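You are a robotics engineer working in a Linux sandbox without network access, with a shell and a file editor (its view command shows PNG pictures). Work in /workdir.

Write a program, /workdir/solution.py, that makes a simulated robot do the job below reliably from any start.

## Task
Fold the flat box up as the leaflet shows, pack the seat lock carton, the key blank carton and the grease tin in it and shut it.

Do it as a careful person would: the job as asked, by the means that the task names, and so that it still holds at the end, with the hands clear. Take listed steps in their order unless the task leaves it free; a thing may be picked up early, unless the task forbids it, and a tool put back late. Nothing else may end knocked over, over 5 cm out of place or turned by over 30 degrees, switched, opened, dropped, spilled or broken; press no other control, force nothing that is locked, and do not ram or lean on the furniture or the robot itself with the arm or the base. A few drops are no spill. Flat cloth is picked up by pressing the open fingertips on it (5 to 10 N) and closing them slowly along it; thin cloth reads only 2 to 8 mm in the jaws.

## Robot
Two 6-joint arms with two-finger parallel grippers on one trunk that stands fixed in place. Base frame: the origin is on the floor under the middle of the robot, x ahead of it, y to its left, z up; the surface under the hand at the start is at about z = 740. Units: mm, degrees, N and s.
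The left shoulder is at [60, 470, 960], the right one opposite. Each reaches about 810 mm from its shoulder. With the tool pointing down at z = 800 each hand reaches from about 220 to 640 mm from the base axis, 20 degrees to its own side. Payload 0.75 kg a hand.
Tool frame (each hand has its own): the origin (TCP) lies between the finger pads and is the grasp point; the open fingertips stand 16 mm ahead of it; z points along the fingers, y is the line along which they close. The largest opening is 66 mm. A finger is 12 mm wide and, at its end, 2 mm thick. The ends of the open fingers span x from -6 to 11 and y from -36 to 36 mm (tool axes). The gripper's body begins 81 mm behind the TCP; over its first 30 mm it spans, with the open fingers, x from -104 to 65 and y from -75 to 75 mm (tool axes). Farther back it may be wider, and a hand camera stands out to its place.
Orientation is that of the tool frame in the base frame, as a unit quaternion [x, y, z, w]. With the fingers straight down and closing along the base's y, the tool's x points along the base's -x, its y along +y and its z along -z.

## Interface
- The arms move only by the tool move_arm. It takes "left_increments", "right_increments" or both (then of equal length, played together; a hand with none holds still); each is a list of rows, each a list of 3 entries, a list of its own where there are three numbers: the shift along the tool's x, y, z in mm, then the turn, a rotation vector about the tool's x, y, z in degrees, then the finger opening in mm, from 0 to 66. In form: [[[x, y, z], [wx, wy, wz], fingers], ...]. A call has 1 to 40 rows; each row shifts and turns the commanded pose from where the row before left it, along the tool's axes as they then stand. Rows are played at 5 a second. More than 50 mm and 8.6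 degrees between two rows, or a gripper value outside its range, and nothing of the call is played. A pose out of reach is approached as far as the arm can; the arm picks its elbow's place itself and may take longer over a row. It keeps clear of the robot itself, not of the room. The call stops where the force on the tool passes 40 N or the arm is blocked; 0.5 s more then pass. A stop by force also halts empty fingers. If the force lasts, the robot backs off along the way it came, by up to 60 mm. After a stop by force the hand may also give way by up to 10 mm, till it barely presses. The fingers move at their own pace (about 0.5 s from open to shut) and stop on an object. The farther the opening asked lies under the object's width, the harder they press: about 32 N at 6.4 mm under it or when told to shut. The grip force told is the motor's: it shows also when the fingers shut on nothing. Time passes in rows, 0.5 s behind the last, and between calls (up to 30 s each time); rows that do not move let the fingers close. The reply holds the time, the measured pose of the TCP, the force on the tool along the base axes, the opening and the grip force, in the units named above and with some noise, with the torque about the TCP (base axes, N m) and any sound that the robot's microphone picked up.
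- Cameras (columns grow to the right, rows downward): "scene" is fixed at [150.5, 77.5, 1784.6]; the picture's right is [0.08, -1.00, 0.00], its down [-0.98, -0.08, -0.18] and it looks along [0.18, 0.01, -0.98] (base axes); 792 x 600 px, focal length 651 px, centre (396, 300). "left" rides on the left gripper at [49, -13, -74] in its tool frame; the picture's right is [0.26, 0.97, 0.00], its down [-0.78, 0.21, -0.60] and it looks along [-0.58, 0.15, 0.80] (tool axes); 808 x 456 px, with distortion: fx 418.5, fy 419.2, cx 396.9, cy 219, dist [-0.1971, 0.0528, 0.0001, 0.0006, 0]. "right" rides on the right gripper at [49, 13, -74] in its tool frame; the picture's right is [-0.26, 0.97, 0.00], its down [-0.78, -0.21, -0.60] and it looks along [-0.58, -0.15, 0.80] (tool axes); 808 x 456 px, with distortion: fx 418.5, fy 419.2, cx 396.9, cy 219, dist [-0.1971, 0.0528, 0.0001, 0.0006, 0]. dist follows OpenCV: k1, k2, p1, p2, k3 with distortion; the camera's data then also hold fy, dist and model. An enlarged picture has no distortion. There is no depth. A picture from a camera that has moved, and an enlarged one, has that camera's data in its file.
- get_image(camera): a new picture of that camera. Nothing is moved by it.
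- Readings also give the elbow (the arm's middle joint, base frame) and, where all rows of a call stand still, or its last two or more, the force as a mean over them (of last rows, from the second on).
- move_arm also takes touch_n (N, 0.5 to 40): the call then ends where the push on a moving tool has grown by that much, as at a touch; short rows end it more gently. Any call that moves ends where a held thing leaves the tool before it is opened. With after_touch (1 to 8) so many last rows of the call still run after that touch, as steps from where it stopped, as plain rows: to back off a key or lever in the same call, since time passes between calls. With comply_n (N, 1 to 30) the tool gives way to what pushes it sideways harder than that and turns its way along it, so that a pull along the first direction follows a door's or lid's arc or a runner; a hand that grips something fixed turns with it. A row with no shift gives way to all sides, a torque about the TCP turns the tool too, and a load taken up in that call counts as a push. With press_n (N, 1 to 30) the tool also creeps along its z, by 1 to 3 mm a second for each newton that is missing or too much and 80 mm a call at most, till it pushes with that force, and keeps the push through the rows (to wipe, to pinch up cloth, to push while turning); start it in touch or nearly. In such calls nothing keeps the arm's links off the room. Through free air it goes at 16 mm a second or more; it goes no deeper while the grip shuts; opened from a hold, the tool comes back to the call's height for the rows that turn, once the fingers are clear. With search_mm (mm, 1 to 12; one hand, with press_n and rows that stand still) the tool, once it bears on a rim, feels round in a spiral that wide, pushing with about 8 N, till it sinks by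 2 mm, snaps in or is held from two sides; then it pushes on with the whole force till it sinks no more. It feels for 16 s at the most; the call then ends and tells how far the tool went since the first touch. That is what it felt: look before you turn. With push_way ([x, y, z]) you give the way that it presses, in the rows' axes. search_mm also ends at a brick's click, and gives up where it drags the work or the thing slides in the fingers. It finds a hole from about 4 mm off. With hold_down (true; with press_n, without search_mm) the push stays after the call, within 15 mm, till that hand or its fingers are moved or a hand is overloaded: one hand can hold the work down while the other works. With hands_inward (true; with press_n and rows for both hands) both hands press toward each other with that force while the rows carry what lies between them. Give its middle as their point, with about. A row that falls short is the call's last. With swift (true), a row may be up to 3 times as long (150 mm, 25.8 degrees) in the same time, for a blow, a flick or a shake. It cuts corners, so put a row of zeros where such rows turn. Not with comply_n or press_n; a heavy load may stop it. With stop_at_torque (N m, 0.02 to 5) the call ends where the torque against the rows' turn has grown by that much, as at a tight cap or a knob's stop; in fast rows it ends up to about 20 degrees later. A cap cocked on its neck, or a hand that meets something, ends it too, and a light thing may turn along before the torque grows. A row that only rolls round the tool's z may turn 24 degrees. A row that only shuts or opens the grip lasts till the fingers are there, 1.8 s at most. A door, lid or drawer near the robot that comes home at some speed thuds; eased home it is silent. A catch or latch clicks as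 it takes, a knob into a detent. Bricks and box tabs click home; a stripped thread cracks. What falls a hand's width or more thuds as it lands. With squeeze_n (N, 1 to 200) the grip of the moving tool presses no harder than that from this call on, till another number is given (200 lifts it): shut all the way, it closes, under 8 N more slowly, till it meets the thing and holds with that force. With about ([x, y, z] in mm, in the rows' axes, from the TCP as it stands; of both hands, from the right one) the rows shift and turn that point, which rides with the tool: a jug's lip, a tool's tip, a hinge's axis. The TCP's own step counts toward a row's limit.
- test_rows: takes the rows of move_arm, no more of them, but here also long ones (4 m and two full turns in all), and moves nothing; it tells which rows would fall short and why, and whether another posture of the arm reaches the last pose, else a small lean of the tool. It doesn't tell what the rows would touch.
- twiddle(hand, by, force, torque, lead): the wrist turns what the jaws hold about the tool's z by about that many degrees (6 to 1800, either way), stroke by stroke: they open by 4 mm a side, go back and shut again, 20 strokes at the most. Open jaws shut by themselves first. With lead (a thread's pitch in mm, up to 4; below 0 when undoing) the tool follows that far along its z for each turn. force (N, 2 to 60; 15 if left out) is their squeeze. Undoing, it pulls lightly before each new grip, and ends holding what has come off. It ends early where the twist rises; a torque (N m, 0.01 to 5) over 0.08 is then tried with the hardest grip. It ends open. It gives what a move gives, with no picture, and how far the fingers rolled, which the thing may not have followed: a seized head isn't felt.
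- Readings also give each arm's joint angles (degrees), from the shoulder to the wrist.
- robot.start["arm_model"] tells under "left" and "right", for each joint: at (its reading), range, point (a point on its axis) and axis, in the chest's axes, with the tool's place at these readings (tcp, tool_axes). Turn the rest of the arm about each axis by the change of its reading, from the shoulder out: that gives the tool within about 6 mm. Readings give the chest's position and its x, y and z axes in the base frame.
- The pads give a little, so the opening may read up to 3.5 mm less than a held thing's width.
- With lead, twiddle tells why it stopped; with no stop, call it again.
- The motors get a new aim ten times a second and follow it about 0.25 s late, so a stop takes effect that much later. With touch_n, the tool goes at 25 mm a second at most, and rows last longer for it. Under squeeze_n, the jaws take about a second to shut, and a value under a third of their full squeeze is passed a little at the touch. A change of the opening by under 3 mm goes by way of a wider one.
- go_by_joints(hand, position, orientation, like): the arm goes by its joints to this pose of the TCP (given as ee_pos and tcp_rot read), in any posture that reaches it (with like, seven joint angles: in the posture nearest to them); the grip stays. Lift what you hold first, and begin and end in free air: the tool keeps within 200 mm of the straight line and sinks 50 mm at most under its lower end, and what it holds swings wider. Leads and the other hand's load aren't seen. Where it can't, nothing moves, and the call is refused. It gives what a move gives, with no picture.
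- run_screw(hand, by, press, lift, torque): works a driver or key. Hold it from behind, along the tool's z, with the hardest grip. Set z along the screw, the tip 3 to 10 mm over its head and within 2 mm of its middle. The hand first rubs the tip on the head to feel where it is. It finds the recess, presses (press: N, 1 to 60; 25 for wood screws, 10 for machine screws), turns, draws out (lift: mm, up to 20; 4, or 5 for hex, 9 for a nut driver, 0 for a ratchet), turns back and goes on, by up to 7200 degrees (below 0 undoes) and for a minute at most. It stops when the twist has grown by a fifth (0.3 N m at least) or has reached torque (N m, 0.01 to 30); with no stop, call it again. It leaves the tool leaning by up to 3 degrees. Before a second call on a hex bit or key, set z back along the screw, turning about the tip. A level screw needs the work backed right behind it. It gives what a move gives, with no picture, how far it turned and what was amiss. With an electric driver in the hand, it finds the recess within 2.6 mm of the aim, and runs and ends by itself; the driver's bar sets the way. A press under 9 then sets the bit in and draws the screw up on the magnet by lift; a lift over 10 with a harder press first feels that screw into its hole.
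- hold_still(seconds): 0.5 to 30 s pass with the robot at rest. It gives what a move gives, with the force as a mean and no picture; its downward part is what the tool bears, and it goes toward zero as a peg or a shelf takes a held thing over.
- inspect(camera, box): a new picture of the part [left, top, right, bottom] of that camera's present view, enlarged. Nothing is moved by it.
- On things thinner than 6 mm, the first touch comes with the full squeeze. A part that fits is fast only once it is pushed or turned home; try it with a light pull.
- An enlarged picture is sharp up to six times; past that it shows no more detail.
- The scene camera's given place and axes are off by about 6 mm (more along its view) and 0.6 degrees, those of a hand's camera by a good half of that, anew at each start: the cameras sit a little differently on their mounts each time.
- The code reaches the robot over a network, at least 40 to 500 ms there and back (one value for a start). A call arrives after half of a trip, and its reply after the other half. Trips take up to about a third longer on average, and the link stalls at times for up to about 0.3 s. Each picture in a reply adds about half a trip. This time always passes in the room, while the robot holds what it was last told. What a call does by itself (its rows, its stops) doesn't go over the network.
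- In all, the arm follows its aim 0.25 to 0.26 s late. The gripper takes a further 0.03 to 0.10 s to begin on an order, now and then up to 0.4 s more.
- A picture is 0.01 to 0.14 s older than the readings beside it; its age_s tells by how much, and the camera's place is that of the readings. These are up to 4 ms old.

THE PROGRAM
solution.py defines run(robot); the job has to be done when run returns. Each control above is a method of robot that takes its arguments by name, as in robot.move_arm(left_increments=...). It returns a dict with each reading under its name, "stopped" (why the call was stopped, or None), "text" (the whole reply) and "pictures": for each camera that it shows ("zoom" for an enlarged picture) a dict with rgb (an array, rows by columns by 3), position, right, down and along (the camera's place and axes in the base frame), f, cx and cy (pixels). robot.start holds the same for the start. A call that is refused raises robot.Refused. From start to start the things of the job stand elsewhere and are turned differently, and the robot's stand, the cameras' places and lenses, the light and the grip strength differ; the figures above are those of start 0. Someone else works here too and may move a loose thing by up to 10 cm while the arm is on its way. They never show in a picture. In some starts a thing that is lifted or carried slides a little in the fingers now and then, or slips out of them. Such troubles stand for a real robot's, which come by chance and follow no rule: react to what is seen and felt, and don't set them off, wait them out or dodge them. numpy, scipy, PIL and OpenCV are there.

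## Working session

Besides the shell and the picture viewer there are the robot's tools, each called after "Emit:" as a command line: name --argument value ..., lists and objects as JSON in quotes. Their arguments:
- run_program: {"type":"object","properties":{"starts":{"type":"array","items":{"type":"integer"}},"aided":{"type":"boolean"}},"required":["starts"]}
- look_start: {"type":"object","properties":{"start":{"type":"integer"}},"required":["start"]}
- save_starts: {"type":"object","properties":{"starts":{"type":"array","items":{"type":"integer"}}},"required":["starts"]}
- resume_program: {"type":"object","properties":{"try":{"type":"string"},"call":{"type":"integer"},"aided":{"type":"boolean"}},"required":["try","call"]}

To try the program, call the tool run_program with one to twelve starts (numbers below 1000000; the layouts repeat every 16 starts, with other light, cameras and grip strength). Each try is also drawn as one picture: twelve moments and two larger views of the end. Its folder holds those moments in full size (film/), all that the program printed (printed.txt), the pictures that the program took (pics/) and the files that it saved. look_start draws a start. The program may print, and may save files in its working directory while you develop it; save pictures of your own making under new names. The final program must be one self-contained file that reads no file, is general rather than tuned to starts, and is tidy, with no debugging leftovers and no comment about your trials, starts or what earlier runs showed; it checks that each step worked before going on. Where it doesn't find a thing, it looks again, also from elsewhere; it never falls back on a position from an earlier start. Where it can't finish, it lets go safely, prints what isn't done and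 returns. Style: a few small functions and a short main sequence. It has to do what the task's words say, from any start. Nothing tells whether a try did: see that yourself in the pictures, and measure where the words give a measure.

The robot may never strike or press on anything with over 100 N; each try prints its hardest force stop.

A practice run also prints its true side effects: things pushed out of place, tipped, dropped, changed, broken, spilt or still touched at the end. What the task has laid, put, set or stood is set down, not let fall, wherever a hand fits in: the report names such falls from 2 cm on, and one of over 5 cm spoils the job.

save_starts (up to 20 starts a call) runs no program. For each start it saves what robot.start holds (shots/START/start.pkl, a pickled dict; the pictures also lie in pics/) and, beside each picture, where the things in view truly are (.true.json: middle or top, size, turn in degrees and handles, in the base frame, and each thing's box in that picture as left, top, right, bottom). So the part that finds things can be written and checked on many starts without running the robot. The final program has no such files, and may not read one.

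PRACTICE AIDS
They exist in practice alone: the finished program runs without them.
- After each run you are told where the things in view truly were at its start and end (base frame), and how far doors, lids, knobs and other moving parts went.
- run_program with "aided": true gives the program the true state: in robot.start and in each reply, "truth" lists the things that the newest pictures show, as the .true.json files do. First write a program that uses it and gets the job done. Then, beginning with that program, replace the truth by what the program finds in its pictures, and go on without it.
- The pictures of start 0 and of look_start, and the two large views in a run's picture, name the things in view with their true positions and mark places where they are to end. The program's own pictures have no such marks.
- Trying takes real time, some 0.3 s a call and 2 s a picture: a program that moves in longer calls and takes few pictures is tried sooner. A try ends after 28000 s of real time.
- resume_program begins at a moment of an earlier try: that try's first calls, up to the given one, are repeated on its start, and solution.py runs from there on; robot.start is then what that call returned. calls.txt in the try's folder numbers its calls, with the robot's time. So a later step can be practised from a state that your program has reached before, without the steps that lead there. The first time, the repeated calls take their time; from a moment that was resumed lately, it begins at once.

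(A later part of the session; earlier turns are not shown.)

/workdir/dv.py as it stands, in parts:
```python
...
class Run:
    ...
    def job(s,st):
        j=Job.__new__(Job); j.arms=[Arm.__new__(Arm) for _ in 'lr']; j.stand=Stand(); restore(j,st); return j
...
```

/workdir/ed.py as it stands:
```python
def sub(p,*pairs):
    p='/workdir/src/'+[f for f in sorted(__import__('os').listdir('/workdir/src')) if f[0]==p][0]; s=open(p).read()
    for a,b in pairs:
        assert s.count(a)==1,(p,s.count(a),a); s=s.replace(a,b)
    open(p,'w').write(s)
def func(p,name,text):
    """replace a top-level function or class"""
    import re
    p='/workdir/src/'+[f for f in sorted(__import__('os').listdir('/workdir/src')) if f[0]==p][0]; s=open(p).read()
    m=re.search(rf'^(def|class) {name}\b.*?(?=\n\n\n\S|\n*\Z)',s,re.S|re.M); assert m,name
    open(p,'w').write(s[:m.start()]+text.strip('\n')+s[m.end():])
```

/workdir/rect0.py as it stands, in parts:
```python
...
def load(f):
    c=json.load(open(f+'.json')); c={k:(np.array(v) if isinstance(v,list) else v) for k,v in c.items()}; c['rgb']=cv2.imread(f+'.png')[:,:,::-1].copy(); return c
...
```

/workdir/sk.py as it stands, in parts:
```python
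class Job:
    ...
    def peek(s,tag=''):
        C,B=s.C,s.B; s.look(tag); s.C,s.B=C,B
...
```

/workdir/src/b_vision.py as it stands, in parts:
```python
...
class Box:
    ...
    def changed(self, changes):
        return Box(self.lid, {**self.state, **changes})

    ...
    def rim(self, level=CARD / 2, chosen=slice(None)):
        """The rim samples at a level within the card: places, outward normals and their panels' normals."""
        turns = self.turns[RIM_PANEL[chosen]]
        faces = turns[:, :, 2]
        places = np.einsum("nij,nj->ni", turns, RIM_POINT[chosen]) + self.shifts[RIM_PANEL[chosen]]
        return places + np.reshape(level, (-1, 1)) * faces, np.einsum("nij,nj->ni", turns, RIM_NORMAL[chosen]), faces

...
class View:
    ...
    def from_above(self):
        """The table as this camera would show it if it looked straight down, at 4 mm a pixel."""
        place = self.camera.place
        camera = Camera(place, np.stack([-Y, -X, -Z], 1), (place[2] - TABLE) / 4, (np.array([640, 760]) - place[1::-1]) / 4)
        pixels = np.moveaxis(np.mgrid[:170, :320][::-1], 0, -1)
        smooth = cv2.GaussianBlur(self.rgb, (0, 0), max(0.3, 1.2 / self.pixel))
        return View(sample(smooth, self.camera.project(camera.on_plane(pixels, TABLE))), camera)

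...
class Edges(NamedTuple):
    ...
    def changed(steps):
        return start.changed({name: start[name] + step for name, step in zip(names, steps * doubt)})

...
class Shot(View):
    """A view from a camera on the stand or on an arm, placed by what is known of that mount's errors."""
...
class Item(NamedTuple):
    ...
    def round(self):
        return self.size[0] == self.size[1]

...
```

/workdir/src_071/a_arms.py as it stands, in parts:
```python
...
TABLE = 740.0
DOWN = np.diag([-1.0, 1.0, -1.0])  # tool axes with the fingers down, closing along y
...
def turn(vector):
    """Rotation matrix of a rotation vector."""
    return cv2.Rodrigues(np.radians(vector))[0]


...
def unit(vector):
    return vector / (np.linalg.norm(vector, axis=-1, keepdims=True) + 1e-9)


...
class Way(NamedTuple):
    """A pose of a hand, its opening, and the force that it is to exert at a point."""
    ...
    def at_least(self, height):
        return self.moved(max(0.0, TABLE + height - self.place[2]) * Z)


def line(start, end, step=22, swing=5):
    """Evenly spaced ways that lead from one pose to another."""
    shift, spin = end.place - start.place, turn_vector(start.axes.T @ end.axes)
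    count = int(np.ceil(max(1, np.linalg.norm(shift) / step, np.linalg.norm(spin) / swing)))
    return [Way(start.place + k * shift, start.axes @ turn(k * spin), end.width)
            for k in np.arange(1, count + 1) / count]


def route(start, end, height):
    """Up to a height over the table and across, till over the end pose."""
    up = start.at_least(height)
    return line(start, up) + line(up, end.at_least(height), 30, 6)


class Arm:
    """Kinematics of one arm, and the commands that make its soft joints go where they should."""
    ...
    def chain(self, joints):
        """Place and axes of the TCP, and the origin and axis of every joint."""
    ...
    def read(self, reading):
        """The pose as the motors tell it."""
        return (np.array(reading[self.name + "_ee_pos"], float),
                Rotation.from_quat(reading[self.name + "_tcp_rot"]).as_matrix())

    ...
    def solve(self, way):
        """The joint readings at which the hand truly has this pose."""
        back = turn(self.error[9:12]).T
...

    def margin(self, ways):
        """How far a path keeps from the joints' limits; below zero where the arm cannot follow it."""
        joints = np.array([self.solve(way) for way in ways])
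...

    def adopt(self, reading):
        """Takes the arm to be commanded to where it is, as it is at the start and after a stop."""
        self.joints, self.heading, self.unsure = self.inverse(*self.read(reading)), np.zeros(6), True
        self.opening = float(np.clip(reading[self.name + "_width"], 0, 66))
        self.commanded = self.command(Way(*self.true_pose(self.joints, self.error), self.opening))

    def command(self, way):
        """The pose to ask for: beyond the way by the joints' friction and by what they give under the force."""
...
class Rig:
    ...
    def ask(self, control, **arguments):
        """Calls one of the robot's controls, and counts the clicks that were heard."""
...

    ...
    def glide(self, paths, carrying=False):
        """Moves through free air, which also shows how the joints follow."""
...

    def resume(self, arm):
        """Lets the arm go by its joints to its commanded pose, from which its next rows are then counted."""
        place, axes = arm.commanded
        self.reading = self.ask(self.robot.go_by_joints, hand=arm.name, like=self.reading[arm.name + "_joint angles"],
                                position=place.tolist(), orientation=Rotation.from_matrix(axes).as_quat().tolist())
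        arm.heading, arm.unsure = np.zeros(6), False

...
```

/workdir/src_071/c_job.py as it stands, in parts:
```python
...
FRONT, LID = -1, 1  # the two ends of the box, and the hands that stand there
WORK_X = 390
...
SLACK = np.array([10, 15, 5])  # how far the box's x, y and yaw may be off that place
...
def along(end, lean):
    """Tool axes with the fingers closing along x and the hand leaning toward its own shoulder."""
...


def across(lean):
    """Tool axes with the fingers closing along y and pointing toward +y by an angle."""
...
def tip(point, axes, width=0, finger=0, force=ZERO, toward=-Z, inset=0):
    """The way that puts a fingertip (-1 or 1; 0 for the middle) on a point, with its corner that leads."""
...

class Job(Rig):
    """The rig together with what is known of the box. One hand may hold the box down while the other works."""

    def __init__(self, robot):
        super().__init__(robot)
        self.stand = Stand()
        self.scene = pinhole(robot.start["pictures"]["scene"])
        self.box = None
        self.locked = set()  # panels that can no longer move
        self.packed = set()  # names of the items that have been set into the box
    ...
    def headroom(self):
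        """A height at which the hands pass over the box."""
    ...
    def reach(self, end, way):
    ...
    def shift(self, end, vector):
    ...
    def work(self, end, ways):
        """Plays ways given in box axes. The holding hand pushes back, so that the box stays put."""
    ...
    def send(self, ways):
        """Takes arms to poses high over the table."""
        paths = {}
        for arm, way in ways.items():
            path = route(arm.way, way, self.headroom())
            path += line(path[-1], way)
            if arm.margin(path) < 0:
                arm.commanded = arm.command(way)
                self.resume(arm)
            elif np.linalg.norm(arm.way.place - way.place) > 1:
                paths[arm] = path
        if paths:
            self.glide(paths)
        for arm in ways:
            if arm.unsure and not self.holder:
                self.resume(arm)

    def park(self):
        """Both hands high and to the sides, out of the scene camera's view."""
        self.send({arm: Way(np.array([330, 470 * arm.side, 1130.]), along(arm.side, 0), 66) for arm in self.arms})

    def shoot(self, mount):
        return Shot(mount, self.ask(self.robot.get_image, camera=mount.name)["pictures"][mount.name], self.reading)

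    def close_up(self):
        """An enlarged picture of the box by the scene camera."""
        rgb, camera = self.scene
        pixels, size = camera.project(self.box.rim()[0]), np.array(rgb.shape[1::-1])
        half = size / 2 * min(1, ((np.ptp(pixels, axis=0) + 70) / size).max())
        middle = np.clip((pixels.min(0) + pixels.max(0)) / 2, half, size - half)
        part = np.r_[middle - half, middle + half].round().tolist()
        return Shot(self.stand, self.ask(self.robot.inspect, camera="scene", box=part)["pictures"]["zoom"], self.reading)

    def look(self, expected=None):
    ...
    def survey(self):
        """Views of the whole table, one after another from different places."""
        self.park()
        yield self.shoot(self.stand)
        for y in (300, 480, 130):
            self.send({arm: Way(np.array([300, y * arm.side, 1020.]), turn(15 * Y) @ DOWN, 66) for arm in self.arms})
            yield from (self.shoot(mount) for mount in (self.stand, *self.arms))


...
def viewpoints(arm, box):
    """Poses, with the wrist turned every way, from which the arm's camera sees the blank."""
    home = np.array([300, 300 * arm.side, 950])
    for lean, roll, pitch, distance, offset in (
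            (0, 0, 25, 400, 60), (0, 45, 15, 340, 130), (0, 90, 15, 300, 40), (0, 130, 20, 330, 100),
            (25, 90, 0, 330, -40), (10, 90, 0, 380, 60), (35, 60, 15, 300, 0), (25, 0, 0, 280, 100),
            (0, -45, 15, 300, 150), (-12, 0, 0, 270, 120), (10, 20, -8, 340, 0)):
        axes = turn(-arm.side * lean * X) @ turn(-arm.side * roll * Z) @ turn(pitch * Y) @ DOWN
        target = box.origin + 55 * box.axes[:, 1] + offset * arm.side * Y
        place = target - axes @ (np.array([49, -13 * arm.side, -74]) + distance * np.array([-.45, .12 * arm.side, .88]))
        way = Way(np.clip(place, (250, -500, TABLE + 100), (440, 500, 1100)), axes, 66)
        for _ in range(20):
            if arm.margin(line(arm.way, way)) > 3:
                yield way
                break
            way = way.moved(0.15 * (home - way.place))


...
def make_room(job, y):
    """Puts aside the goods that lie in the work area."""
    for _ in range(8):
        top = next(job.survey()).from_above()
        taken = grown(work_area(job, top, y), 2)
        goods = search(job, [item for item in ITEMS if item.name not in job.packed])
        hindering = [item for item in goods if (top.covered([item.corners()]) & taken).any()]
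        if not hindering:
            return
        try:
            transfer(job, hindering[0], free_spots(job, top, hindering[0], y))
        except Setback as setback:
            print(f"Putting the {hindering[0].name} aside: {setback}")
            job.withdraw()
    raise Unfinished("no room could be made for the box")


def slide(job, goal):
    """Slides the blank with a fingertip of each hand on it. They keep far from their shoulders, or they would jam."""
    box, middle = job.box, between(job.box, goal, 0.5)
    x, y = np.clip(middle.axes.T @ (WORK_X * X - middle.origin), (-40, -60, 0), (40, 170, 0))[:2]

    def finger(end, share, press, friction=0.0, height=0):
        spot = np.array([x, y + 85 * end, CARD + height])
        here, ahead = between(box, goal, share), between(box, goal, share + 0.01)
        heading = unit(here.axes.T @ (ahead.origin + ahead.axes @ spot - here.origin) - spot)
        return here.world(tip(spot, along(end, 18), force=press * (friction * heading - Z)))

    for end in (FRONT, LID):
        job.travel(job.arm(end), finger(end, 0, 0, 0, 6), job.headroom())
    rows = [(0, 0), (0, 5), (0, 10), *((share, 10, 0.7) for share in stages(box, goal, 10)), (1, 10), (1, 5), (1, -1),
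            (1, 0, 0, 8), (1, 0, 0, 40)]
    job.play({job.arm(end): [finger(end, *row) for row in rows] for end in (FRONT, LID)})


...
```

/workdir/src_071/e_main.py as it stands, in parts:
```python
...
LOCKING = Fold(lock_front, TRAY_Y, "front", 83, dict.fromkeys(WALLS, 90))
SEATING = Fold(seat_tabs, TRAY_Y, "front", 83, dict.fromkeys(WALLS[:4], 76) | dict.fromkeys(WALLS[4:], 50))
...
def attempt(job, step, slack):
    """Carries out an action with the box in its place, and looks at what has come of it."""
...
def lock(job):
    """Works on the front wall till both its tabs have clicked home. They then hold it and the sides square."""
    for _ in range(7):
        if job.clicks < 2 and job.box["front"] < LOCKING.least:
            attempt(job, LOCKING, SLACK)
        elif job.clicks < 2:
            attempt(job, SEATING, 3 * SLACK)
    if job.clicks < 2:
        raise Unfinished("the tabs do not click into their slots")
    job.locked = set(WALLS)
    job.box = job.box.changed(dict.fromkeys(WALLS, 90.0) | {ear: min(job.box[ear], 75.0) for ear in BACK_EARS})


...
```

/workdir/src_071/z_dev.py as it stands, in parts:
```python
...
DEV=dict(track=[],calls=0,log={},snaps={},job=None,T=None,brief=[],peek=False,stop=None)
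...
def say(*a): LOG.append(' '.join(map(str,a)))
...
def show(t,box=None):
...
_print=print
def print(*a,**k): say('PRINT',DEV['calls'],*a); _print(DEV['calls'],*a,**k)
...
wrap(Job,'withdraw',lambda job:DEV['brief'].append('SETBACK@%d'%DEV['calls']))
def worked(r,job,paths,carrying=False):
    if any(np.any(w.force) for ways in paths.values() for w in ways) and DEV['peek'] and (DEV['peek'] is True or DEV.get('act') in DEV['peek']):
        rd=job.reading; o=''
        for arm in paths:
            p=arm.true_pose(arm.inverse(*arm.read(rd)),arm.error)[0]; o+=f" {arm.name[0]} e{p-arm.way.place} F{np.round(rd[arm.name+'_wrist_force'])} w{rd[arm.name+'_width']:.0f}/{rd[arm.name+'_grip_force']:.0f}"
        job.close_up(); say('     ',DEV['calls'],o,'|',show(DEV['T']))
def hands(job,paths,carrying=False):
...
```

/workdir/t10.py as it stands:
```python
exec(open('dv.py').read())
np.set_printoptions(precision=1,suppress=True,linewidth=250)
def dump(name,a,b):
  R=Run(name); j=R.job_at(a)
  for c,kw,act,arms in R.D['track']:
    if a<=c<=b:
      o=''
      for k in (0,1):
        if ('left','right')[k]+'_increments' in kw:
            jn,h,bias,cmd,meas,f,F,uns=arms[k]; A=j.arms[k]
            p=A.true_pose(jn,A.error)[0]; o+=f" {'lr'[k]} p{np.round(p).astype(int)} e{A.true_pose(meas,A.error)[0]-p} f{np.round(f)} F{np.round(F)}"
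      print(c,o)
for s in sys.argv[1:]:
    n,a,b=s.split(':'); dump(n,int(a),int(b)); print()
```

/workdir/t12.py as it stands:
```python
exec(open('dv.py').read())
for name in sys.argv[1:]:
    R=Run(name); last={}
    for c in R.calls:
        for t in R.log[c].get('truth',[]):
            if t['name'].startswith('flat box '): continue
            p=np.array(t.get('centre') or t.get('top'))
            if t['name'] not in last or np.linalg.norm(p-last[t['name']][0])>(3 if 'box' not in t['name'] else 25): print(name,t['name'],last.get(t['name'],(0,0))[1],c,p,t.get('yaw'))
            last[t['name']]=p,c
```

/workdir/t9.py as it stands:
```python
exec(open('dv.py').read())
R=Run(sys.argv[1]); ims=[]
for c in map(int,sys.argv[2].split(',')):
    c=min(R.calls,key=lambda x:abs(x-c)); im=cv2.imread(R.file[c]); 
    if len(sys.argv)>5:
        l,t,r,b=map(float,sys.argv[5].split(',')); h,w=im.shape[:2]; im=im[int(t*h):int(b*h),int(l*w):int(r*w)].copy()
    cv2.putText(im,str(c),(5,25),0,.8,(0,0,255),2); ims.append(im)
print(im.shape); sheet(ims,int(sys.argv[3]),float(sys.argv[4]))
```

```bash
cd /workdir && for s in 2 4 6 7 8; do echo "-- $s"; awk '/raise_front/{f=1} f&&/== [0-9]+ turn_ear/{exit} f' runs/072_start$s/log.txt | cut -c1-190 | grep -v "bring\|room\|^==" | tail -n +3; done; sed -n 5,32p runs/072_start8/log.txt | cut -c1-150; python3 t12.py 072_start8 | head -20
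```

```text
-- 2
  look 267 hold (392,13,2.7) err(-0.7,2.2,0.6) front39 top42 FS92 FFE89 FBE92/89 NS88 NFE83 NBE96/91
  NOTE 274 stopped in row 2 (right hand): the held thing left the tool; the commanded pose is now the measured one
  NOTE 276 stopped in row 2 (right hand): the held thing left the tool; the commanded pose is now the measured one
  NOTE 279 heard: click, click
  look 290  (392,17,2.5) err(-0.3,2.8,0.7) front90/93 top80/94 inner98 FBE87/91 NFE90/103 NBE89
-- 4
  transfer 252 grease tin [517.5 268.7 740. ] 57 -> [array([572., 296., 740.]), array([596., 288., 740.]), array([608., 276., 740.]), array([612., 256., 740.])]
  look 270  (400,-13,-5.2) err(2.8,-1.6,0.1) front48 top44 FBE92/95 NFE74/77 NBE89/99
  drag 270 [403.2 -14.1] -5 left
  look 280  (388,-8,-0.9) err(2.2,-1.8,0.3) front45/48 top44 FBE92/96 NFE74 NBE89/99
  look 289 hold (388,-8,-0.8) err(2.7,-1.9,0.1) front42 top44 FS92 FFE88 FBE94 NS86/91 NFE82/90 NBE98
  NOTE 294 stopped in row 3 (left hand): the held thing left the tool; the commanded pose is now the measured one
  look 311  (389,-11,-1.2) err(2.8,-1.3,-0.1) front90 top79/92 inner100/92 FBE92/96 NFE90 NBE89/99
  NOTE 314 heard: click, click
  look 320  (391,-18,-1.8) err(3.0,-1.8,-0.1) front89 top83/93 inner96/92 FBE91/96 NFE90 NBE89/99
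-- 6
  look 237 hold (394,19,0.1) err(4.6,-0.2,0.2) front37 top45 FS92 FFE88 FBE93/90 NS87 NFE83 NBE95/87
  NOTE 244 stopped in row 2 (right hand): the held thing left the tool; the commanded pose is now the measured one
  look 259  (396,23,0.7) err(4.3,-0.1,-0.1) front90 top70/94 inner108/99 FBE89/92 NFE90/103 NBE88
  NOTE 262 heard: click, click
  look 268  (399,31,1.8) err(4.5,0.0,-0.0) front90 top81/87 FBE89/92 NS89/94 NFE90/106 NBE87
-- 7
  look 253 hold (390,10,4.0) err(5.5,-1.7,0.2) front42 top42 FS90 FFE87 FBE91/97 NS88 NFE85 NBE93/88
  NOTE 261 stopped in row 2 (right hand): the held thing left the tool; the commanded pose is now the measured one
  NOTE 262 heard: click, click
  look 275  (391,13,4.7) err(5.6,-1.7,0.2) front90 top82/93 inner97/92 FBE88/98 NFE90 NBE90
-- 8
  look 331 hold (399,10,1.9) err(-5.3,-0.2,0.1) front40 top43 FS90 FFE86 FBE91/94 NS88 NFE84 NBE96/93
  look 350  (399,12,2.4) err(-4.9,0.2,0.1) front90 top70/95 inner108/96 FBE86/94 NFE90/99 NBE88/93
  look 359  (400,3,2.2) err(-5.4,0.1,0.1) front48 top47/43 inner57/64 FBE86 NFE78/53 NBE88/93
  look 368 hold (401,3,2.1) err(-4.9,-0.1,0.4) front46 top47 inner57 FS90 FFE87/94 FBE86 NS92 NFE88/99 NBE91
  look 387  (403,5,3.1) err(-5.4,-0.4,0.1) front47 top47/50 inner58 FBE86 NFE79 NBE88/92
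  look 396 hold (407,5,3.1) err(-5.0,-0.3,0.1) front46 top47 inner58/62 FS87 FFE84/95 FBE86/90 NS92/99 NFE88/101 NBE90/92
  NOTE 403 stopped in row 2 (right hand): the held thing left the tool; the commanded pose is now the measured one
  look 418  (410,11,5.0) err(-5.1,0.2,-0.0) front90 top75/94 inner104/98 FBE86/92 NFE90/104 NBE88/92
  NOTE 421 heard: click, click
  look 427  (411,18,5.0) err(-5.2,0.2,0.3) front89 top82/91 inner97/101 FBE86/92 NFE90/103 NBE88/92
  room 52
  transfer 54 seat lock carton [ 442.4 -297.4  739.6] 61 -> [array([ 536., -272.,  740.]), array([ 540., -276.,  740.]), array([ 536., -308.,  740.]),
PRINT 61 Putting the seat lock carton aside: missed the seat lock carton
  transfer 66 seat lock carton [ 389.7 -238.3  739.8] 49 -> [array([ 536., -272.,  740.]), array([ 540., -264.,  740.]), array([ 536., -308.,  740.]),
  transfer 80 key blank carton [ 333.8 -325.4  739.8] 178 -> [array([ 448., -364.,  740.]), array([ 424., -364.,  740.]), array([ 484., -364.,  740.])
== 94 raise_side far side
  bring 94
  room 94
  look 100  (412,-2,19.2) err(-5.2,-0.4,0.3) 
  slide 100 [406.4  -2.2] 20
  look 112  (408,8,10.8) err(-5.3,-0.5,0.3) 
  room 112
  look 119  (408,8,10.8) err(-5.4,-0.6,0.3) 
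  slide 119 [402.4   7.3] 11
  look 128  (405,10,7.6) err(-5.3,-0.7,0.1) 
  room 128
  look 135  (405,10,7.6) err(-5.3,-0.7,0.1) 
  slide 135 [399.5   8.9] 8
  look 144  (403,9,5.9) err(-4.8,-0.5,0.1) 
  room 144
  look 151  (403,9,5.9) err(-4.8,-0.5,0.2) 
  slide 151 [398.2   8.8] 6
  look 160  (400,11,4.0) err(-5.1,-0.7,0.1) 
  look 165 hold (400,11,4.1) err(-5.0,-0.6,0.1) 
  look 181  (397,14,6.7) err(-5.0,-0.6,0.1) 
== 181 raise_side near side
  bring 181
  room 181
072_start8 flat box 0 4 [412.  -2. 741.] 19.0
072_start8 seat lock carton 0 4 [ 446. -297.  751.] -120.0
072_start8 key blank carton 0 4 [ 338. -325.  749.] 176.0
072_start8 grease tin 0 4 [439. 394. 750.] -37.0
072_start8 box leaflet 0 7 [687.  56. 873.] -98.0
072_start8 seat lock carton 57 65 [ 394. -238.  751.] -131.0
072_start8 seat lock carton 69 79 [ 540. -276.  751.] 179.0
072_start8 key blank carton 83 93 [ 452. -365.  749.] 180.0
072_start8 flat box 483 491 [ 397. -120.  742.] 0.0
072_start8 flat box 564 572 [396.  -3. 742.] 0.0
072_start8 seat lock carton 602 612 [395.  34. 754.] 180.0
072_start8 key blank carton 619 629 [426. -24. 752.] -180.0
072_start8 key blank carton 636 646 [429. -25. 752.] 179.0
072_start8 grease tin 636 646 [359. -22. 753.] -38.0
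072_start8 flat box 657 665 [ 395. -116.  741.] 1.0
072_start8 seat lock carton 657 665 [396. -76. 754.] -178.0
072_start8 key blank carton 657 665 [ 434. -133.  752.] -179.0
072_start8 grease tin 657 665 [ 363. -132.  753.] -36.0
072_start8 seat lock carton 672 692 [394. -80. 754.] -179.0
072_start8 key blank carton 672 692 [ 432. -137.  752.] -179.0
```

```bash
cd /workdir && cat > /tmp/e.py <<'EOF'
from ed import *
sub('a',('''        place, axes = arm.commanded
        self.reading = self.ask(self.robot.go_by_joints, hand=arm.name, like=self.reading[arm.name + "_joint angles"],
''','''        place, axes = arm.commanded
        posture = np.insert(arm.joints * [-arm.side, 1, 1, -arm.side, 1, -arm.side], 2, 0)  # as the robot counts it
        self.reading = self.ask(self.robot.go_by_joints, hand=arm.name, like=posture.tolist(),
'''),('''    def adopt(self, reading):
''','''    def hides(self, way, eye, points):
        """The share of some points that the arm would hide from an eye."""
        place, _, origins, _ = self.chain(self.solve(way))
        body = np.linspace(origins[[0, 2, 3]], [origins[2], origins[3], place], 8)
        gaps = np.linalg.norm(np.cross(unit(points - eye)[:, None, None], body - eye), axis=-1)
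        return (gaps < (45, 40, 75)).any((1, 2)).mean()

    def aiming(self, axes, target, distance):
        """The pose at which the hand's camera sees a target from some distance, clear of the fingers."""
        sight = np.array([49, -13 * self.side, -74]) + distance * np.array([-.45, .12 * self.side, .88])
        return Way(target - axes @ sight, axes, 66)

    def adopt(self, reading):
'''))
sub('c',('''            if arm.margin(path) < 0:
                arm.commanded = arm.command(way)
''','''            if arm.margin(path) < 0:
                rise = line(arm.way, arm.way.at_least(self.headroom()))
                if arm.margin(rise) > 0:
                    self.glide({arm: rise})
                arm.commanded = arm.command(way)
'''),
('''        """Both hands high and to the sides, out of the scene camera's view."""
        self.send({arm: Way(np.array([330, 470 * arm.side, 1130.]), along(arm.side, 0), 66) for arm in self.arms})

    def shoot(self, mount):
        return Shot(mount, self.ask(self.robot.get_image, camera=mount.name)["pictures"][mount.name], self.reading)
''','''        self.send({arm: waiting(arm)[0] for arm in self.arms})

    def shoot(self, arm):
        return Shot(arm, self.ask(self.robot.get_image, camera=arm.name)["pictures"][arm.name], self.reading)

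    def overview(self, points, control, **arguments):
        """A picture by the scene camera. A free arm that would hide some points from it steps aside meanwhile."""
        before, eye = {arm: arm.way for arm in self.arms if arm is not self.holder}, self.scene[1].place
        self.send({arm: min(way, *waiting(arm), key=lambda option: max(0.15, arm.hides(option, eye, points)))
                   for arm, way in before.items()})
        (picture,) = self.ask(control, camera="scene", **arguments)["pictures"].values()
        self.send(before)
        return Shot(self.stand, picture, self.reading)

    def table_view(self):
        self.park()
        return self.overview(np.array(list(product(range(280, 640, 40), range(-540, 541, 40), [TABLE]))),
                             self.robot.get_image)
'''),
('''        part = np.r_[middle - half, middle + half].round().tolist()
        return Shot(self.stand, self.ask(self.robot.inspect, camera="scene", box=part)["pictures"]["zoom"], self.reading)
''','''        part = np.r_[middle - half, middle + half].round().tolist()
        return self.overview(self.box.rim()[0], self.robot.inspect, box=part)
'''),
('''        self.park()
        yield self.shoot(self.stand)
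        for y in (300, 480, 130):
            self.send({arm: Way(np.array([300, y * arm.side, 1020.]), turn(15 * Y) @ DOWN, 66) for arm in self.arms})
            yield from (self.shoot(mount) for mount in (self.stand, *self.arms))
''','''        if self.packed:
            arm = self.arm(FRONT)
            self.send({arm: arm.aiming(along(arm.side, -5), self.box.origin, 280)})
            yield self.shoot(arm)
        yield self.table_view()
        for y in (300, 480, 130):
            self.send({arm: Way(np.array([300, y * arm.side, 1020.]), turn(15 * Y) @ DOWN, 66) for arm in self.arms})
            yield from map(self.shoot, self.arms)
            yield self.overview(self.box.origin[None] if self.box else WORK_X * X + TABLE * Z, self.robot.get_image)
'''),
('''class Job(Rig):
''','''def waiting(arm):
    """Poses high up and to the side, in which a hand is out of the way."""
    return [Way(np.array([x, y * arm.side, z], float), turn(-pitch * Y) @ along(arm.side, 0), 66)
            for x, y, z, pitch in ((330, 470, 1130, 0), (450, 600, 1130, 0), (420, 470, 1380, 60))]


class Job(Rig):
'''),
('''        target = box.origin + 55 * box.axes[:, 1] + offset * arm.side * Y
        place = target - axes @ (np.array([49, -13 * arm.side, -74]) + distance * np.array([-.45, .12 * arm.side, .88]))
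''','''        place = arm.aiming(axes, box.origin + 55 * box.axes[:, 1] + offset * arm.side * Y, distance).place
'''),
('top = next(job.survey()).from_above()','top = job.table_view().from_above()'),
('''            slide(job, goal)
''','''            lead = np.clip((goal["yaw"] - job.box["yaw"]) / 2, -4, 4)  # the blank turns less than the hands do
            slide(job, goal.changed({"yaw": goal["yaw"] + lead}))
'''))
sub('e',('next(job.survey()).from_above()','job.table_view().from_above()'),('for _ in range(7):','for _ in range(10):'))
EOF
PYTHONPATH=. python3 /tmp/e.py; for s in 2 4 6 7; do grep -A1 "  slide" runs/072_start$s/log.txt | cut -c1-70; done; cat build
```

```text
  slide 88 [488.3  -8.6] -7
  look 97  (402,4,-5.0) err(-0.5,2.3,0.5) 
--
  slide 104 [401.5   6.2] -4
  look 113  (392,9,-2.4) err(-0.8,2.4,0.5) 
  slide 74 [471.9  26.9] -8
  look 83  (394,-8,-1.2) err(2.6,-1.7,0.0) 
  slide 74 [360.7  25.2] -11
  look 83  (389,13,-4.1) err(4.2,-0.5,0.0) 
  slide 74 [ 395.4 -155.3] -2
  look 83  (392,-55,-0.7) err(5.5,-2.2,-0.0) 
--
  slide 90 [397.7 -57.2] -1
  look 99  (388,6,0.4) err(5.2,-1.5,0.1) 
#!/usr/bin/env python3
"""./build final | ./build dev [peek] [stop=action[,panel]] [resume=RUN:CALL] [exp=file] [check]"""
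import sys,glob,pickle,base64,os
os.chdir('/workdir'); a=dict((x.split('=',1)+[True])[:2] for x in sys.argv[1:])
s=''.join(open(f).read() for f in sorted(glob.glob('src/[a-y]_*.py')))
if 'final' not in a:
    res=None
    if 'resume' in a:
        res=[]
        for rc in a['resume'].split(','):
            run,call=rc.split(':'); d=sorted(glob.glob(f'runs/{run}*'),key=len)[0]; snaps=pickle.load(open(d+'/dev.pkl','rb'))['snaps']
            key=max(k for k in snaps if k[0]<=int(call)); t=[float(l.split()[1]) for l in open(d+'/calls.txt') if l.split()[0]==str(key[0])][0]
            res.append((t,base64.b64encode(snaps[key]).decode())); print('resume',os.path.basename(d),key,t)
    opt=dict(peek=a.get('peek',False),stop=tuple(a['stop'].split(',')) if 'stop' in a else None)
    s+=f"\nRESUME={res!r}\nOPTIONS={opt!r}\nCHECK={'check' in a}\nOFFLINE=False\n"+open('col.py').read().split('def panel_frames')[0]+open('src/z_dev.py').read()
    if 'exp' in a: s+=open(a['exp']).read()
open(a.get('out','solution.py'),'w').write(s)
```

```bash
cd /workdir && cat > /tmp/e.py <<'EOF'
from ed import *
sub('c',('''    def shoot(self, arm):
        return Shot(arm, self.ask(self.robot.get_image, camera=arm.name)["pictures"][arm.name], self.reading)
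''','''    def shoot(self, mount):
        return Shot(mount, self.ask(self.robot.get_image, camera=mount.name)["pictures"][mount.name], self.reading)
'''),('''            yield from map(self.shoot, self.arms)
            yield self.overview(self.box.origin[None] if self.box else WORK_X * X + TABLE * Z, self.robot.get_image)
''','''            yield from map(self.shoot, (*self.arms, self.stand))
'''))
sub('z',("        job.close_up(); say('     ',","        peek(job); say('     ',"),("def worked(","def peek(job):\n    job.send=lambda ways:None; job.close_up(); del job.send\ndef worked("))
EOF
PYTHONPATH=. python3 /tmp/e.py; cat x3.py; cat > t23.py <<'EOF'
exec(open('dv.py').read())
st=pickle.load(open('shots/0/start.pkl','rb'))
for n in ('left','right'):
    a=Arm(n,st); look=Way(np.array([300,300*a.side,930.]),along(a.side,8),66)
    for s in (look,waiting(a)[0]):
        for w in waiting(a):
            p=route(s,w,180); p+=line(p[-1],w); q=route(w,s,180); q+=line(q[-1],s); print(n,round(a.margin(p)),round(a.margin(q)),len(p),end=' | ')
    w=a.aiming(along(a.side,-5),np.array([400,-15*a.side,740.]),280); print(w.place,a.margin([w]))
    print(np.insert(a.joints*[-a.side,1,1,-a.side,1,-a.side],2,0),st[n+'_joint angles'])
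EOF
python3 t23.py
```

```text
def experiment(robot):
    job=Job(robot); job.locked=set(); job.clicks=0; DEV['tries']=0
    job.look(SEATING.expected)
    for k in range(3):
        if job.clicks<2: attempt(job,LOCKING if job.box['front']<83 else SEATING,SLACK)
    _print('clicks',job.clicks)
left 22 22 11 | left 17 17 16 | left 26 26 19 | left 22 22 3 | left 17 17 8 | left 22 22 13 | [379.4  46.7 918.5] 19.280585178942218
[40.1  5.2  0.  85.1  0.  90.6 40. ] [40.1, 5.3, 0.0, 85.0, 0.0, 90.6, 39.9]
right 22 22 11 | right 17 17 16 | right 26 26 19 | right 22 22 3 | right 17 17 8 | right 22 22 13 | [379.4 -46.7 918.5] 19.280585178942218
[54.1 26.6  0.  61.1  0.1 93.1 53.8] [54.1, 26.8, 0.0, 61.0, 0.1, 93.1, 53.8]
```

```bash
cd /workdir && cat > x4.py <<'EOF'

def experiment(robot):
    job=Job(robot); job.locked=set(); DEV['tries']=0; DEV['act']='lock'
    def astride(share, width=11, down=12):
        return tip((0, -65.7, 32 - 22 * share), across(-13 * share), width, force=-down * share * Z)
    def see(tag): peek(job); say(tag,DEV['calls'],job.clicks,'w%.1f g%.1f'%(job.reading[job.arm(FRONT).name+'_width'],job.reading[job.arm(FRONT).name+'_grip_force']),show(DEV['T']))
    DEV['peek']=False
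    job.reach(FRONT, astride(0, 32)); see('over')
    ways=[astride(0, 20)] + [astride(share) for share in np.linspace(0, 1, 16)]
    for k in range(0,17,2): job.work(FRONT,ways[k:k+2]); see(k)
    for w in [astride(1, 11, 4),astride(1, 14, 2),astride(1, 18, 0),astride(1, 24, 0), astride(1, 32, 0), astride(0.5, 32, 0)]: job.work(FRONT,[w]); see('rel')
    job.shift(FRONT, 70 * Z); see('end')
EOF
./build dev resume=072_start8:350 exp=x4.py
```

```text
resume 072_start8 (350, 'bring') 555.2
```

Emit:
resume_program --try "072_start8" --call 350 --aided true

```text
start 8: the program ran to its end; ended at 580 s after 35 calls; force stops 0; side effects: none; picture: runs/077_start8/film.png
truly, at the start (base frame, mm): flat box middle [412.0, -2.0, 741.0], turned 19.0 degrees; seat lock carton middle [446.0, -297.0, 751.0], turned -120.0 degrees; flat box inside top [411.0, 0.0, 743.0], turned 19.0 degrees; key blank carton middle [338.0, -325.0, 749.0], turned 176.0 degrees; grease tin middle [439.0, 394.0, 750.0], turned -37.0 degrees; flat box left back ear middle [282.0, 51.0, 741.0], turned to 0.0 degrees (shut 90.0, open 0.0); flat box left lid wing middle [262.0, 140.0, 741.0], turned to 0.0 degrees (shut 90.0, open 0.0); flat box left front ear middle [344.0, -126.0, 741.0], turned to -0.0 degrees (shut 90.0, open 0.0); flat box back wall middle [381.0, 86.0, 741.0], turned to -0.0 degrees (shut 90.0, open 0.0); flat box lid middle [352.0, 169.0, 741.0], turned to 0.0 degrees (shut 90.0, open 0.0); flat box left side middle [312.0, -36.0, 741.0], turned to -0.0 degrees (shut 90.0, open 0.0); flat box lid flap middle [324.0, 247.0, 741.0], turned to 0.0 degrees (shut 90.0, open 0.0); flat box inner wall middle [460.0, -139.0, 741.0], turned to 0.0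 degrees (shut 90.0, open 0.0); flat box wall top middle [451.0, -114.0, 741.0], turned to -0.0 degrees (shut 90.0, open 0.0); flat box front wall middle [442.0, -89.0, 741.0], turned to -0.0 degrees (shut 90.0, open 0.0); flat box right lid wing middle [440.0, 203.0, 741.0], turned to 0.0 degrees (shut 90.0, open 0.0)
truly, at the end (base frame, mm): flat box middle [401.0, 14.0, 742.0], turned 2.0 degrees; seat lock carton middle [540.0, -276.0, 751.0], turned 179.0 degrees; flat box inside top [401.0, 16.0, 743.0], turned 2.0 degrees; key blank carton middle [452.0, -365.0, 749.0], turned 180.0 degrees; flat box wall top middle [404.0, -52.0, 789.0], turned to 77.6 degrees (shut 90.0, open 0.0); flat box inner wall middle [403.0, -48.0, 767.0], turned to 101.3 degrees (shut 90.0, open 0.0); flat box front wall middle [404.0, -55.0, 765.0], turned to 89.5 degrees (shut 90.0, open 0.0); flat box right front ear middle [456.0, -50.0, 766.0], turned to 89.6 degrees (shut 90.0, open 0.0); flat box left front ear middle [351.0, -54.0, 766.0], turned to 89.6 degrees (shut 90.0, open 0.0); flat box right side middle [483.0, 17.0, 765.0], turned to 88.6 degrees (shut 90.0, open 0.0); flat box left side middle [319.0, 11.0, 765.0], turned to 88.6 degrees (shut 90.0, open 0.0); flat box right back ear middle [454.0, 84.0, 766.0], turned to 85.9 degrees (shut 90.0, open 0.0); flat box left back ear middle [343.0, 78.0, 766.0], turned to 88.0 degrees (shut 90.0, open 0.0); flat box back wall middle [397.0, 107.0, 742.0], turned to -0.0 degrees (shut 90.0, open 0.0); flat box lid flap middle [390.0, 277.0, 741.0], turned to 0.0 degrees (shut 90.0, open 0.0); flat box left lid wing middle [299.0, 193.0, 742.0], turned to 0.0 degrees (shut 90.0, open 0.0)
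truly, parts that move: flat box left back ear turns from 90 (shut) to 0 (open) degrees: 0 at the start, -5.5 to 170.9 on the way, 88 at the end; flat box left lid wing turns from 90 (shut) to 0 (open) degrees: 0 at the start, 0 to 0.1 on the way, 0 at the end; flat box left front ear turns from 90 (shut) to 0 (open) degrees: -0 at the start, -5.5 to 141.4 on the way, 89.6 at the end; flat box back wall turns from 90 (shut) to 0 (open) degrees: -0 at the start, -0.6 to 1 on the way, -0 at the end; flat box lid turns from 90 (shut) to 0 (open) degrees: 0 at the start, -0.1 to 0.8 on the way, -0.1 at the end; flat box left side turns from 90 (shut) to 0 (open) degrees: -0 at the start, -0 to 137.7 on the way, 88.6 at the end; flat box lid flap turns from 90 (shut) to 0 (open) degrees: 0 at the start, 0 to 0 on the way, 0 at the end; flat box inner wall turns from 90 (shut) to 0 (open) degrees: 0 at the start, 0 to 110.2 on the way, 101.3 at the end
BRIEF 385 cpu1 579.8  | None
```

```bash
cd /workdir && cut -c1-130 runs/077_start8/log.txt; python3 t9.py 077_start8 353,359,363,367,371,375,379,385 4 0.9 0.45,0.2,0.95,0.8
```

```text
over 353 0 w32.0 g0.2 (399,12,2.2) front90 top70 inner108 FS92 FFE90 FBE86 NS90 NFE90 NBE88
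0 355 0 w11.2 g0.1 (399,11,2.4) front90 top71 inner105 FS91 FFE90 FBE86 NS88 NFE90 NBE88
2 357 0 w11.2 g0.9 (401,11,2.7) front90 top71 inner105 FS91 FFE90 FBE86 NS88 NFE90 NBE88
4 359 0 w12.0 g2.0 (401,11,2.5) front90 top71 inner105 FS91 FFE90 FBE86 NS88 NFE90 NBE88
6 361 0 w14.8 g0.0 (401,10,2.5) front90 top70 inner107 FS88 FFE90 FBE86 NS88 NFE90 NBE88
8 363 0 w12.4 g2.9 (401,10,2.4) front90 top71 inner107 FS88 FFE90 FBE86 NS88 NFE90 NBE88
10 365 0 w12.4 g6.4 (401,10,2.4) front90 top70 inner108 FS88 FFE91 FBE86 NS88 NFE91 NBE88
12 367 0 w13.6 g8.8 (401,10,2.4) front91 top70 inner108 FS88 FFE91 FBE86 NS88 NFE91 NBE88
14 369 0 w14.0 g12.7 (401,10,2.4) front91 top69 inner109 FS88 FFE91 FBE86 NS88 NFE91 NBE88
16 371 0 w13.6 g10.7 (401,11,2.4) front90 top75 inner106 FS88 FFE90 FBE86 NS88 NFE90 NBE88
rel 373 0 w13.6 g11.0 (401,11,2.5) front90 top75 inner105 FS89 FFE90 FBE86 NS89 NFE90 NBE88
rel 375 0 w27.6 g0.0 (401,15,2.4) front90 top77 inner102 FS88 FFE90 FBE86 NS88 NFE90 NBE88
rel 377 0 w18.0 g0.2 (401,14,2.2) front90 top78 inner101 FS89 FFE90 FBE86 NS89 NFE90 NBE88
rel 379 0 w24.0 g0.1 (401,14,2.2) front90 top78 inner101 FS89 FFE90 FBE86 NS89 NFE90 NBE88
rel 381 0 w32.0 g0.0 (401,14,2.2) front90 top78 inner101 FS89 FFE90 FBE86 NS89 NFE90 NBE88
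rel 383 0 w32.0 g0.1 (401,14,2.2) front90 top78 inner101 FS89 FFE90 FBE86 NS89 NFE90 NBE88
end 385 0 w32.0 g0.1 (401,14,2.2) front90 top78 inner101 FS89 FFE90 FBE86 NS89 NFE90 NBE88
(360, 396, 3)
```

View /workdir/pics/m.png

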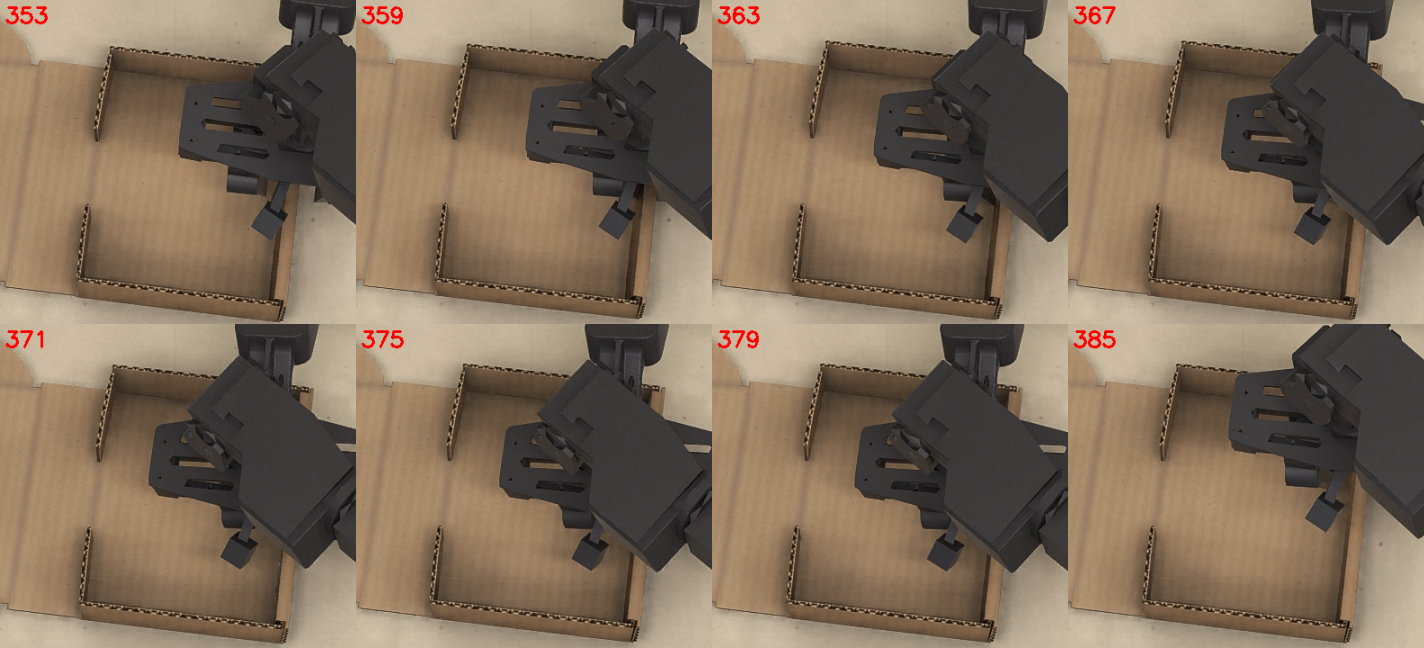

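```bash
cd /workdir && cat > x3.py <<'EOF'

def experiment(robot):
    job=Job(robot); job.locked=set(); job.clicks=0; DEV['tries']=0; DEV['act']='lock'
    for k in range(1):
        if job.clicks<2: attempt(job,LOCKING if job.box['front']<83 else SEATING,SLACK)
    _print('clicks',job.clicks)
EOF
./build dev resume=072_start8:359 exp=x3.py peek=lock; python3 t10.py 072_start8:364:384 072_start8:392:414 | cut -c1-200
```

```text
resume 072_start8 (359, 'bring') 572.3
364  l p[402  33 794] e[-3.1 -2.7 -0.1] f[ 0.  0. -6.] F[-7.  4. 14.]
365  l p[394  31 790] e[ 0.8  0.5 -0.2] f[ 0.  0. -6.] F[ 2. -1.  9.]
366  l p[393  30 789] e[-0.5  0.3 -0.4] f[ 0.  0. -6.] F[-2.  3. 12.]
369  r p[ 405 -119  874] e[ 0.6 -1.4 -1.2] f[0. 0. 0.] F[-8. -4.  2.]
370  r p[ 405 -119  803] e[-0.5 -0.3 -2.1] f[0. 0. 0.] F[-2. -3.  4.]
371  l p[393  30 789] e[-0.6 -0.9 -0.3] f[-0.  0. -6.] F[-1. -0. 11.] r p[402 -52 799] e[ 1.  -3.1 -5. ] f[ 0. -0. -3.] F[ -8. -11.   2.]
372  r p[402 -48 787] e[ 2.8 -4.3 -2.5] f[ 0. -2. -2.] F[-10. -10.   3.]
373  r p[402 -53 775] e[ -3.8  -3.1 -10.7] f[ 0.  0. -8.] F[3. 3. 4.]
374  r p[402 -53 760] e[-5.3 -2.2 -0.9] f[  0.   0. -12.] F[-2. -3. 25.]
375  r p[402 -56 760] e[-1.  -2.1 -0.1] f[ 0.  0. -4.] F[ 2.  2. -2.]
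376  r p[402 -58 759] e[-1.6  0.8 -0. ] f[ 0.  0. -4.] F[10. 14. -0.]
377  r p[402 -60 759] e[-1.6  2.4  0.5] f[ 0.  0. -4.] F[ 6.  8. -1.]
378  r p[402 -61 759] e[-2.1  0.1 -0.1] f[ 0.  0. -4.] F[ 0.  1. -2.]
379  r p[402 -59 760] e[-2.1 -0.5 -0.4] f[ 0.  0. -4.] F[-11. -14.   9.]
380  r p[402 -59 760] e[1.  0.4 0.4] f[0. 0. 0.] F[-3. -4.  3.]
381  r p[402 -59 830] e[0.1 1.4 1.2] f[0. 0. 0.] F[ 1.  0. -7.]
382  l p[393  30 789] e[-0.  -1.1 -0.1] f[-0. -0.  1.] F[-4.  3.  6.]
383  l p[393  30 859] e[-1.5  0.1 -2.3] f[0. 0. 0.] F[ 8. -6. -8.]
384  l p[300 300 930] e[-1.4  0.9  1.3] f[0. 0. 0.] F[ 8. -5. -2.] r p[ 300 -300  930] e[-0.4  0.3  1.4] f[0. 0. 0.] F[ 7.  5. -2.]

392  l p[404  34 794] e[-2.9 -2.2 -0.3] f[ 0.  0. -6.] F[-5.  4. 13.]
393  l p[396  33 790] e[ 1.1  0.3 -0.3] f[ 0.  0. -6.] F[ 4. -1. 12.]
394  l p[396  32 789] e[-0.2  0.8  0.2] f[ 0.  0. -6.] F[-5.  5. 15.]
397  r p[ 411 -117  873] e[ 0.1 -0.3 -0.7] f[0. 0. 0.] F[-7. -5.  4.]
398  r p[ 411 -117  803] e[-1.4 -0.3 -1.9] f[0. 0. 0.] F[-2. -1.  4.]
399  l p[396  32 789] e[-0.4 -0.8  0.1] f[-0.  0. -6.] F[-0.  0. 11.] r p[408 -50 799] e[ 0.4 -3.9 -3.8] f[ 0. -0. -3.] F[ -8. -11.   3.]
400  r p[407 -47 787] e[ 1.6 -3.6 -2.7] f[ 0. -2. -2.] F[ -8. -12.   3.]
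401  r p[408 -52 775] e[ -5.1  -3.1 -11. ] f[ 0.  0. -8.] F[2. 4. 3.]
402  r p[408 -52 760] e[-5.8 -2.5 -0.7] f[  0.   0. -12.] F[-13. -15.  25.]
403  r p[408 -55 760] e[-0.6 -2.2 -0.3] f[ 0.  0. -4.] F[2. 3. 0.]
404  l p[396  32 789] e[ 0.5  0.3 -0.3] f[-0.  0. -6.] F[ 4. -4. -0.] r p[408 -55 760] e[-0.6 -1.7 -0.5] f[ 0.  0. -4.] F[ -9. -12.  12.]
405  r p[408 -57 759] e[-1.   1.1 -0.1] f[ 0.  0. -4.] F[12. 14. -0.]
406  r p[408 -59 759] e[-1.5  2.1  0. ] f[ 0.  0. -4.] F[10. 13.  0.]
407  r p[408 -59 759] e[-2.4  2.1 -0. ] f[ 0.  0. -4.] F[ 8. 10. -2.]
408  r p[408 -58 760] e[-2.  -0.5 -0.4] f[ 0.  0. -4.] F[ -9. -11.  12.]
409  r p[408 -58 760] e[ 1.1 -2.4  0.5] f[0. 0. 0.] F[-4. -5.  9.]
410  r p[408 -58 830] e[ 0.8  0.7 -2.1] f[0. 0. 0.] F[ 1.  1. -6.]
411  l p[396  32 789] e[-0.3  0.8  0.6] f[-0. -0.  1.] F[-0.  0. -2.]
412  l p[396  32 859] e[-1.3  0.6 -3.2] f[0. 0. 0.] F[ 6. -6. -8.]
413  l p[300 300 930] e[-1.8  0.9  0.5] f[0. 0. 0.] F[ 7. -4. -2.] r p[ 300 -300  930] e[ 1.4 -0.   2.1] f[0. 0. 0.] F[ 7.  5. -2.]
```

Emit:
resume_program --try "072_start8" --call 359 --aided true

```text
start 8: the program ran to its end; ended at 617 s after 47 calls; force stops 0; side effects: none; picture: runs/078_start8/film.png
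truly, at the start (base frame, mm): flat box middle [412.0, -2.0, 741.0], turned 19.0 degrees; seat lock carton middle [446.0, -297.0, 751.0], turned -120.0 degrees; flat box inside top [411.0, 0.0, 743.0], turned 19.0 degrees; key blank carton middle [338.0, -325.0, 749.0], turned 176.0 degrees; grease tin middle [439.0, 394.0, 750.0], turned -37.0 degrees; flat box left back ear middle [282.0, 51.0, 741.0], turned to 0.0 degrees (shut 90.0, open 0.0); flat box left lid wing middle [262.0, 140.0, 741.0], turned to 0.0 degrees (shut 90.0, open 0.0); flat box left front ear middle [344.0, -126.0, 741.0], turned to -0.0 degrees (shut 90.0, open 0.0); flat box back wall middle [381.0, 86.0, 741.0], turned to -0.0 degrees (shut 90.0, open 0.0); flat box lid middle [352.0, 169.0, 741.0], turned to 0.0 degrees (shut 90.0, open 0.0); flat box left side middle [312.0, -36.0, 741.0], turned to -0.0 degrees (shut 90.0, open 0.0); flat box lid flap middle [324.0, 247.0, 741.0], turned to 0.0 degrees (shut 90.0, open 0.0); flat box inner wall middle [460.0, -139.0, 741.0], turned to 0.0 degrees (shut 90.0, open 0.0); flat box wall top middle [451.0, -114.0, 741.0], turned to -0.0 degrees (shut 90.0, open 0.0); flat box front wall middle [442.0, -89.0, 741.0], turned to -0.0 degrees (shut 90.0, open 0.0); flat box right lid wing middle [440.0, 203.0, 741.0], turned to 0.0 degrees (shut 90.0, open 0.0)
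truly, at the end (base frame, mm): flat box middle [404.0, 6.0, 741.0], turned 3.0 degrees; seat lock carton middle [540.0, -276.0, 751.0], turned 179.0 degrees; flat box inside top [404.0, 8.0, 743.0], turned 3.0 degrees; key blank carton middle [452.0, -365.0, 749.0], turned 180.0 degrees; grease tin middle [439.0, 394.0, 750.0], turned -37.0 degrees; flat box lid flap middle [390.0, 269.0, 742.0], turned to 0.0 degrees (shut 90.0, open 0.0); flat box left lid wing middle [300.0, 184.0, 742.0], turned to 0.0 degrees (shut 90.0, open 0.0); flat box lid middle [395.0, 186.0, 742.0], turned to -0.2 degrees (shut 90.0, open 0.0); flat box right lid wing middle [489.0, 194.0, 742.0], turned to 0.1 degrees (shut 90.0, open 0.0); flat box left back ear middle [347.0, 70.0, 764.0], turned to 88.4 degrees (shut 90.0, open 0.0); flat box back wall middle [399.0, 99.0, 742.0], turned to 0.1 degrees (shut 90.0, open 0.0); flat box wall top middle [408.0, -60.0, 790.0], turned to 70.1 degrees (shut 90.0, open 0.0); flat box front wall middle [408.0, -63.0, 765.0], turned to 89.5 degrees (shut 90.0, open 0.0); flat box inner wall middle [408.0, -55.0, 768.0], turned to 105.2 degrees (shut 90.0, open 0.0); flat box right back ear middle [456.0, 77.0, 766.0], turned to 86.2 degrees (shut 90.0, open 0.0); flat box right front ear middle [461.0, -57.0, 766.0], turned to 89.6 degrees (shut 90.0, open 0.0)
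truly, parts that move: flat box left back ear turns from 90 (shut) to 0 (open) degrees: 0 at the start, 0 to 93.5 on the way, 88.4 at the end; flat box left lid wing turns from 90 (shut) to 0 (open) degrees: 0 at the start, 0 to 0 on the way, 0 at the end; flat box left front ear turns from 90 (shut) to 0 (open) degrees: -0 at the start, -0 to 90.7 on the way, 89.6 at the end; flat box back wall turns from 90 (shut) to 0 (open) degrees: -0 at the start, -0 to 0.2 on the way, 0.1 at the end; flat box lid turns from 90 (shut) to 0 (open) degrees: 0 at the start, -0.3 to 0 on the way, -0.2 at the end; flat box left side turns from 90 (shut) to 0 (open) degrees: -0 at the start, -0 to 92 on the way, 91.7 at the end; flat box lid flap turns from 90 (shut) to 0 (open) degrees: 0 at the start, 0 to 0 on the way, 0 at the end; flat box inner wall turns from 90 (shut) to 0 (open) degrees: 0 at the start, 0 to 110.3 on the way, 105.2 at the end
clicks 0
BRIEF 406 cpu2 616.4  | (404,6,3.0) err(-4.8,0.1,0.3) front90 top70/95 inner105/91 FBE86/93 NS92/96 NFE90/102 NBE88/93
```

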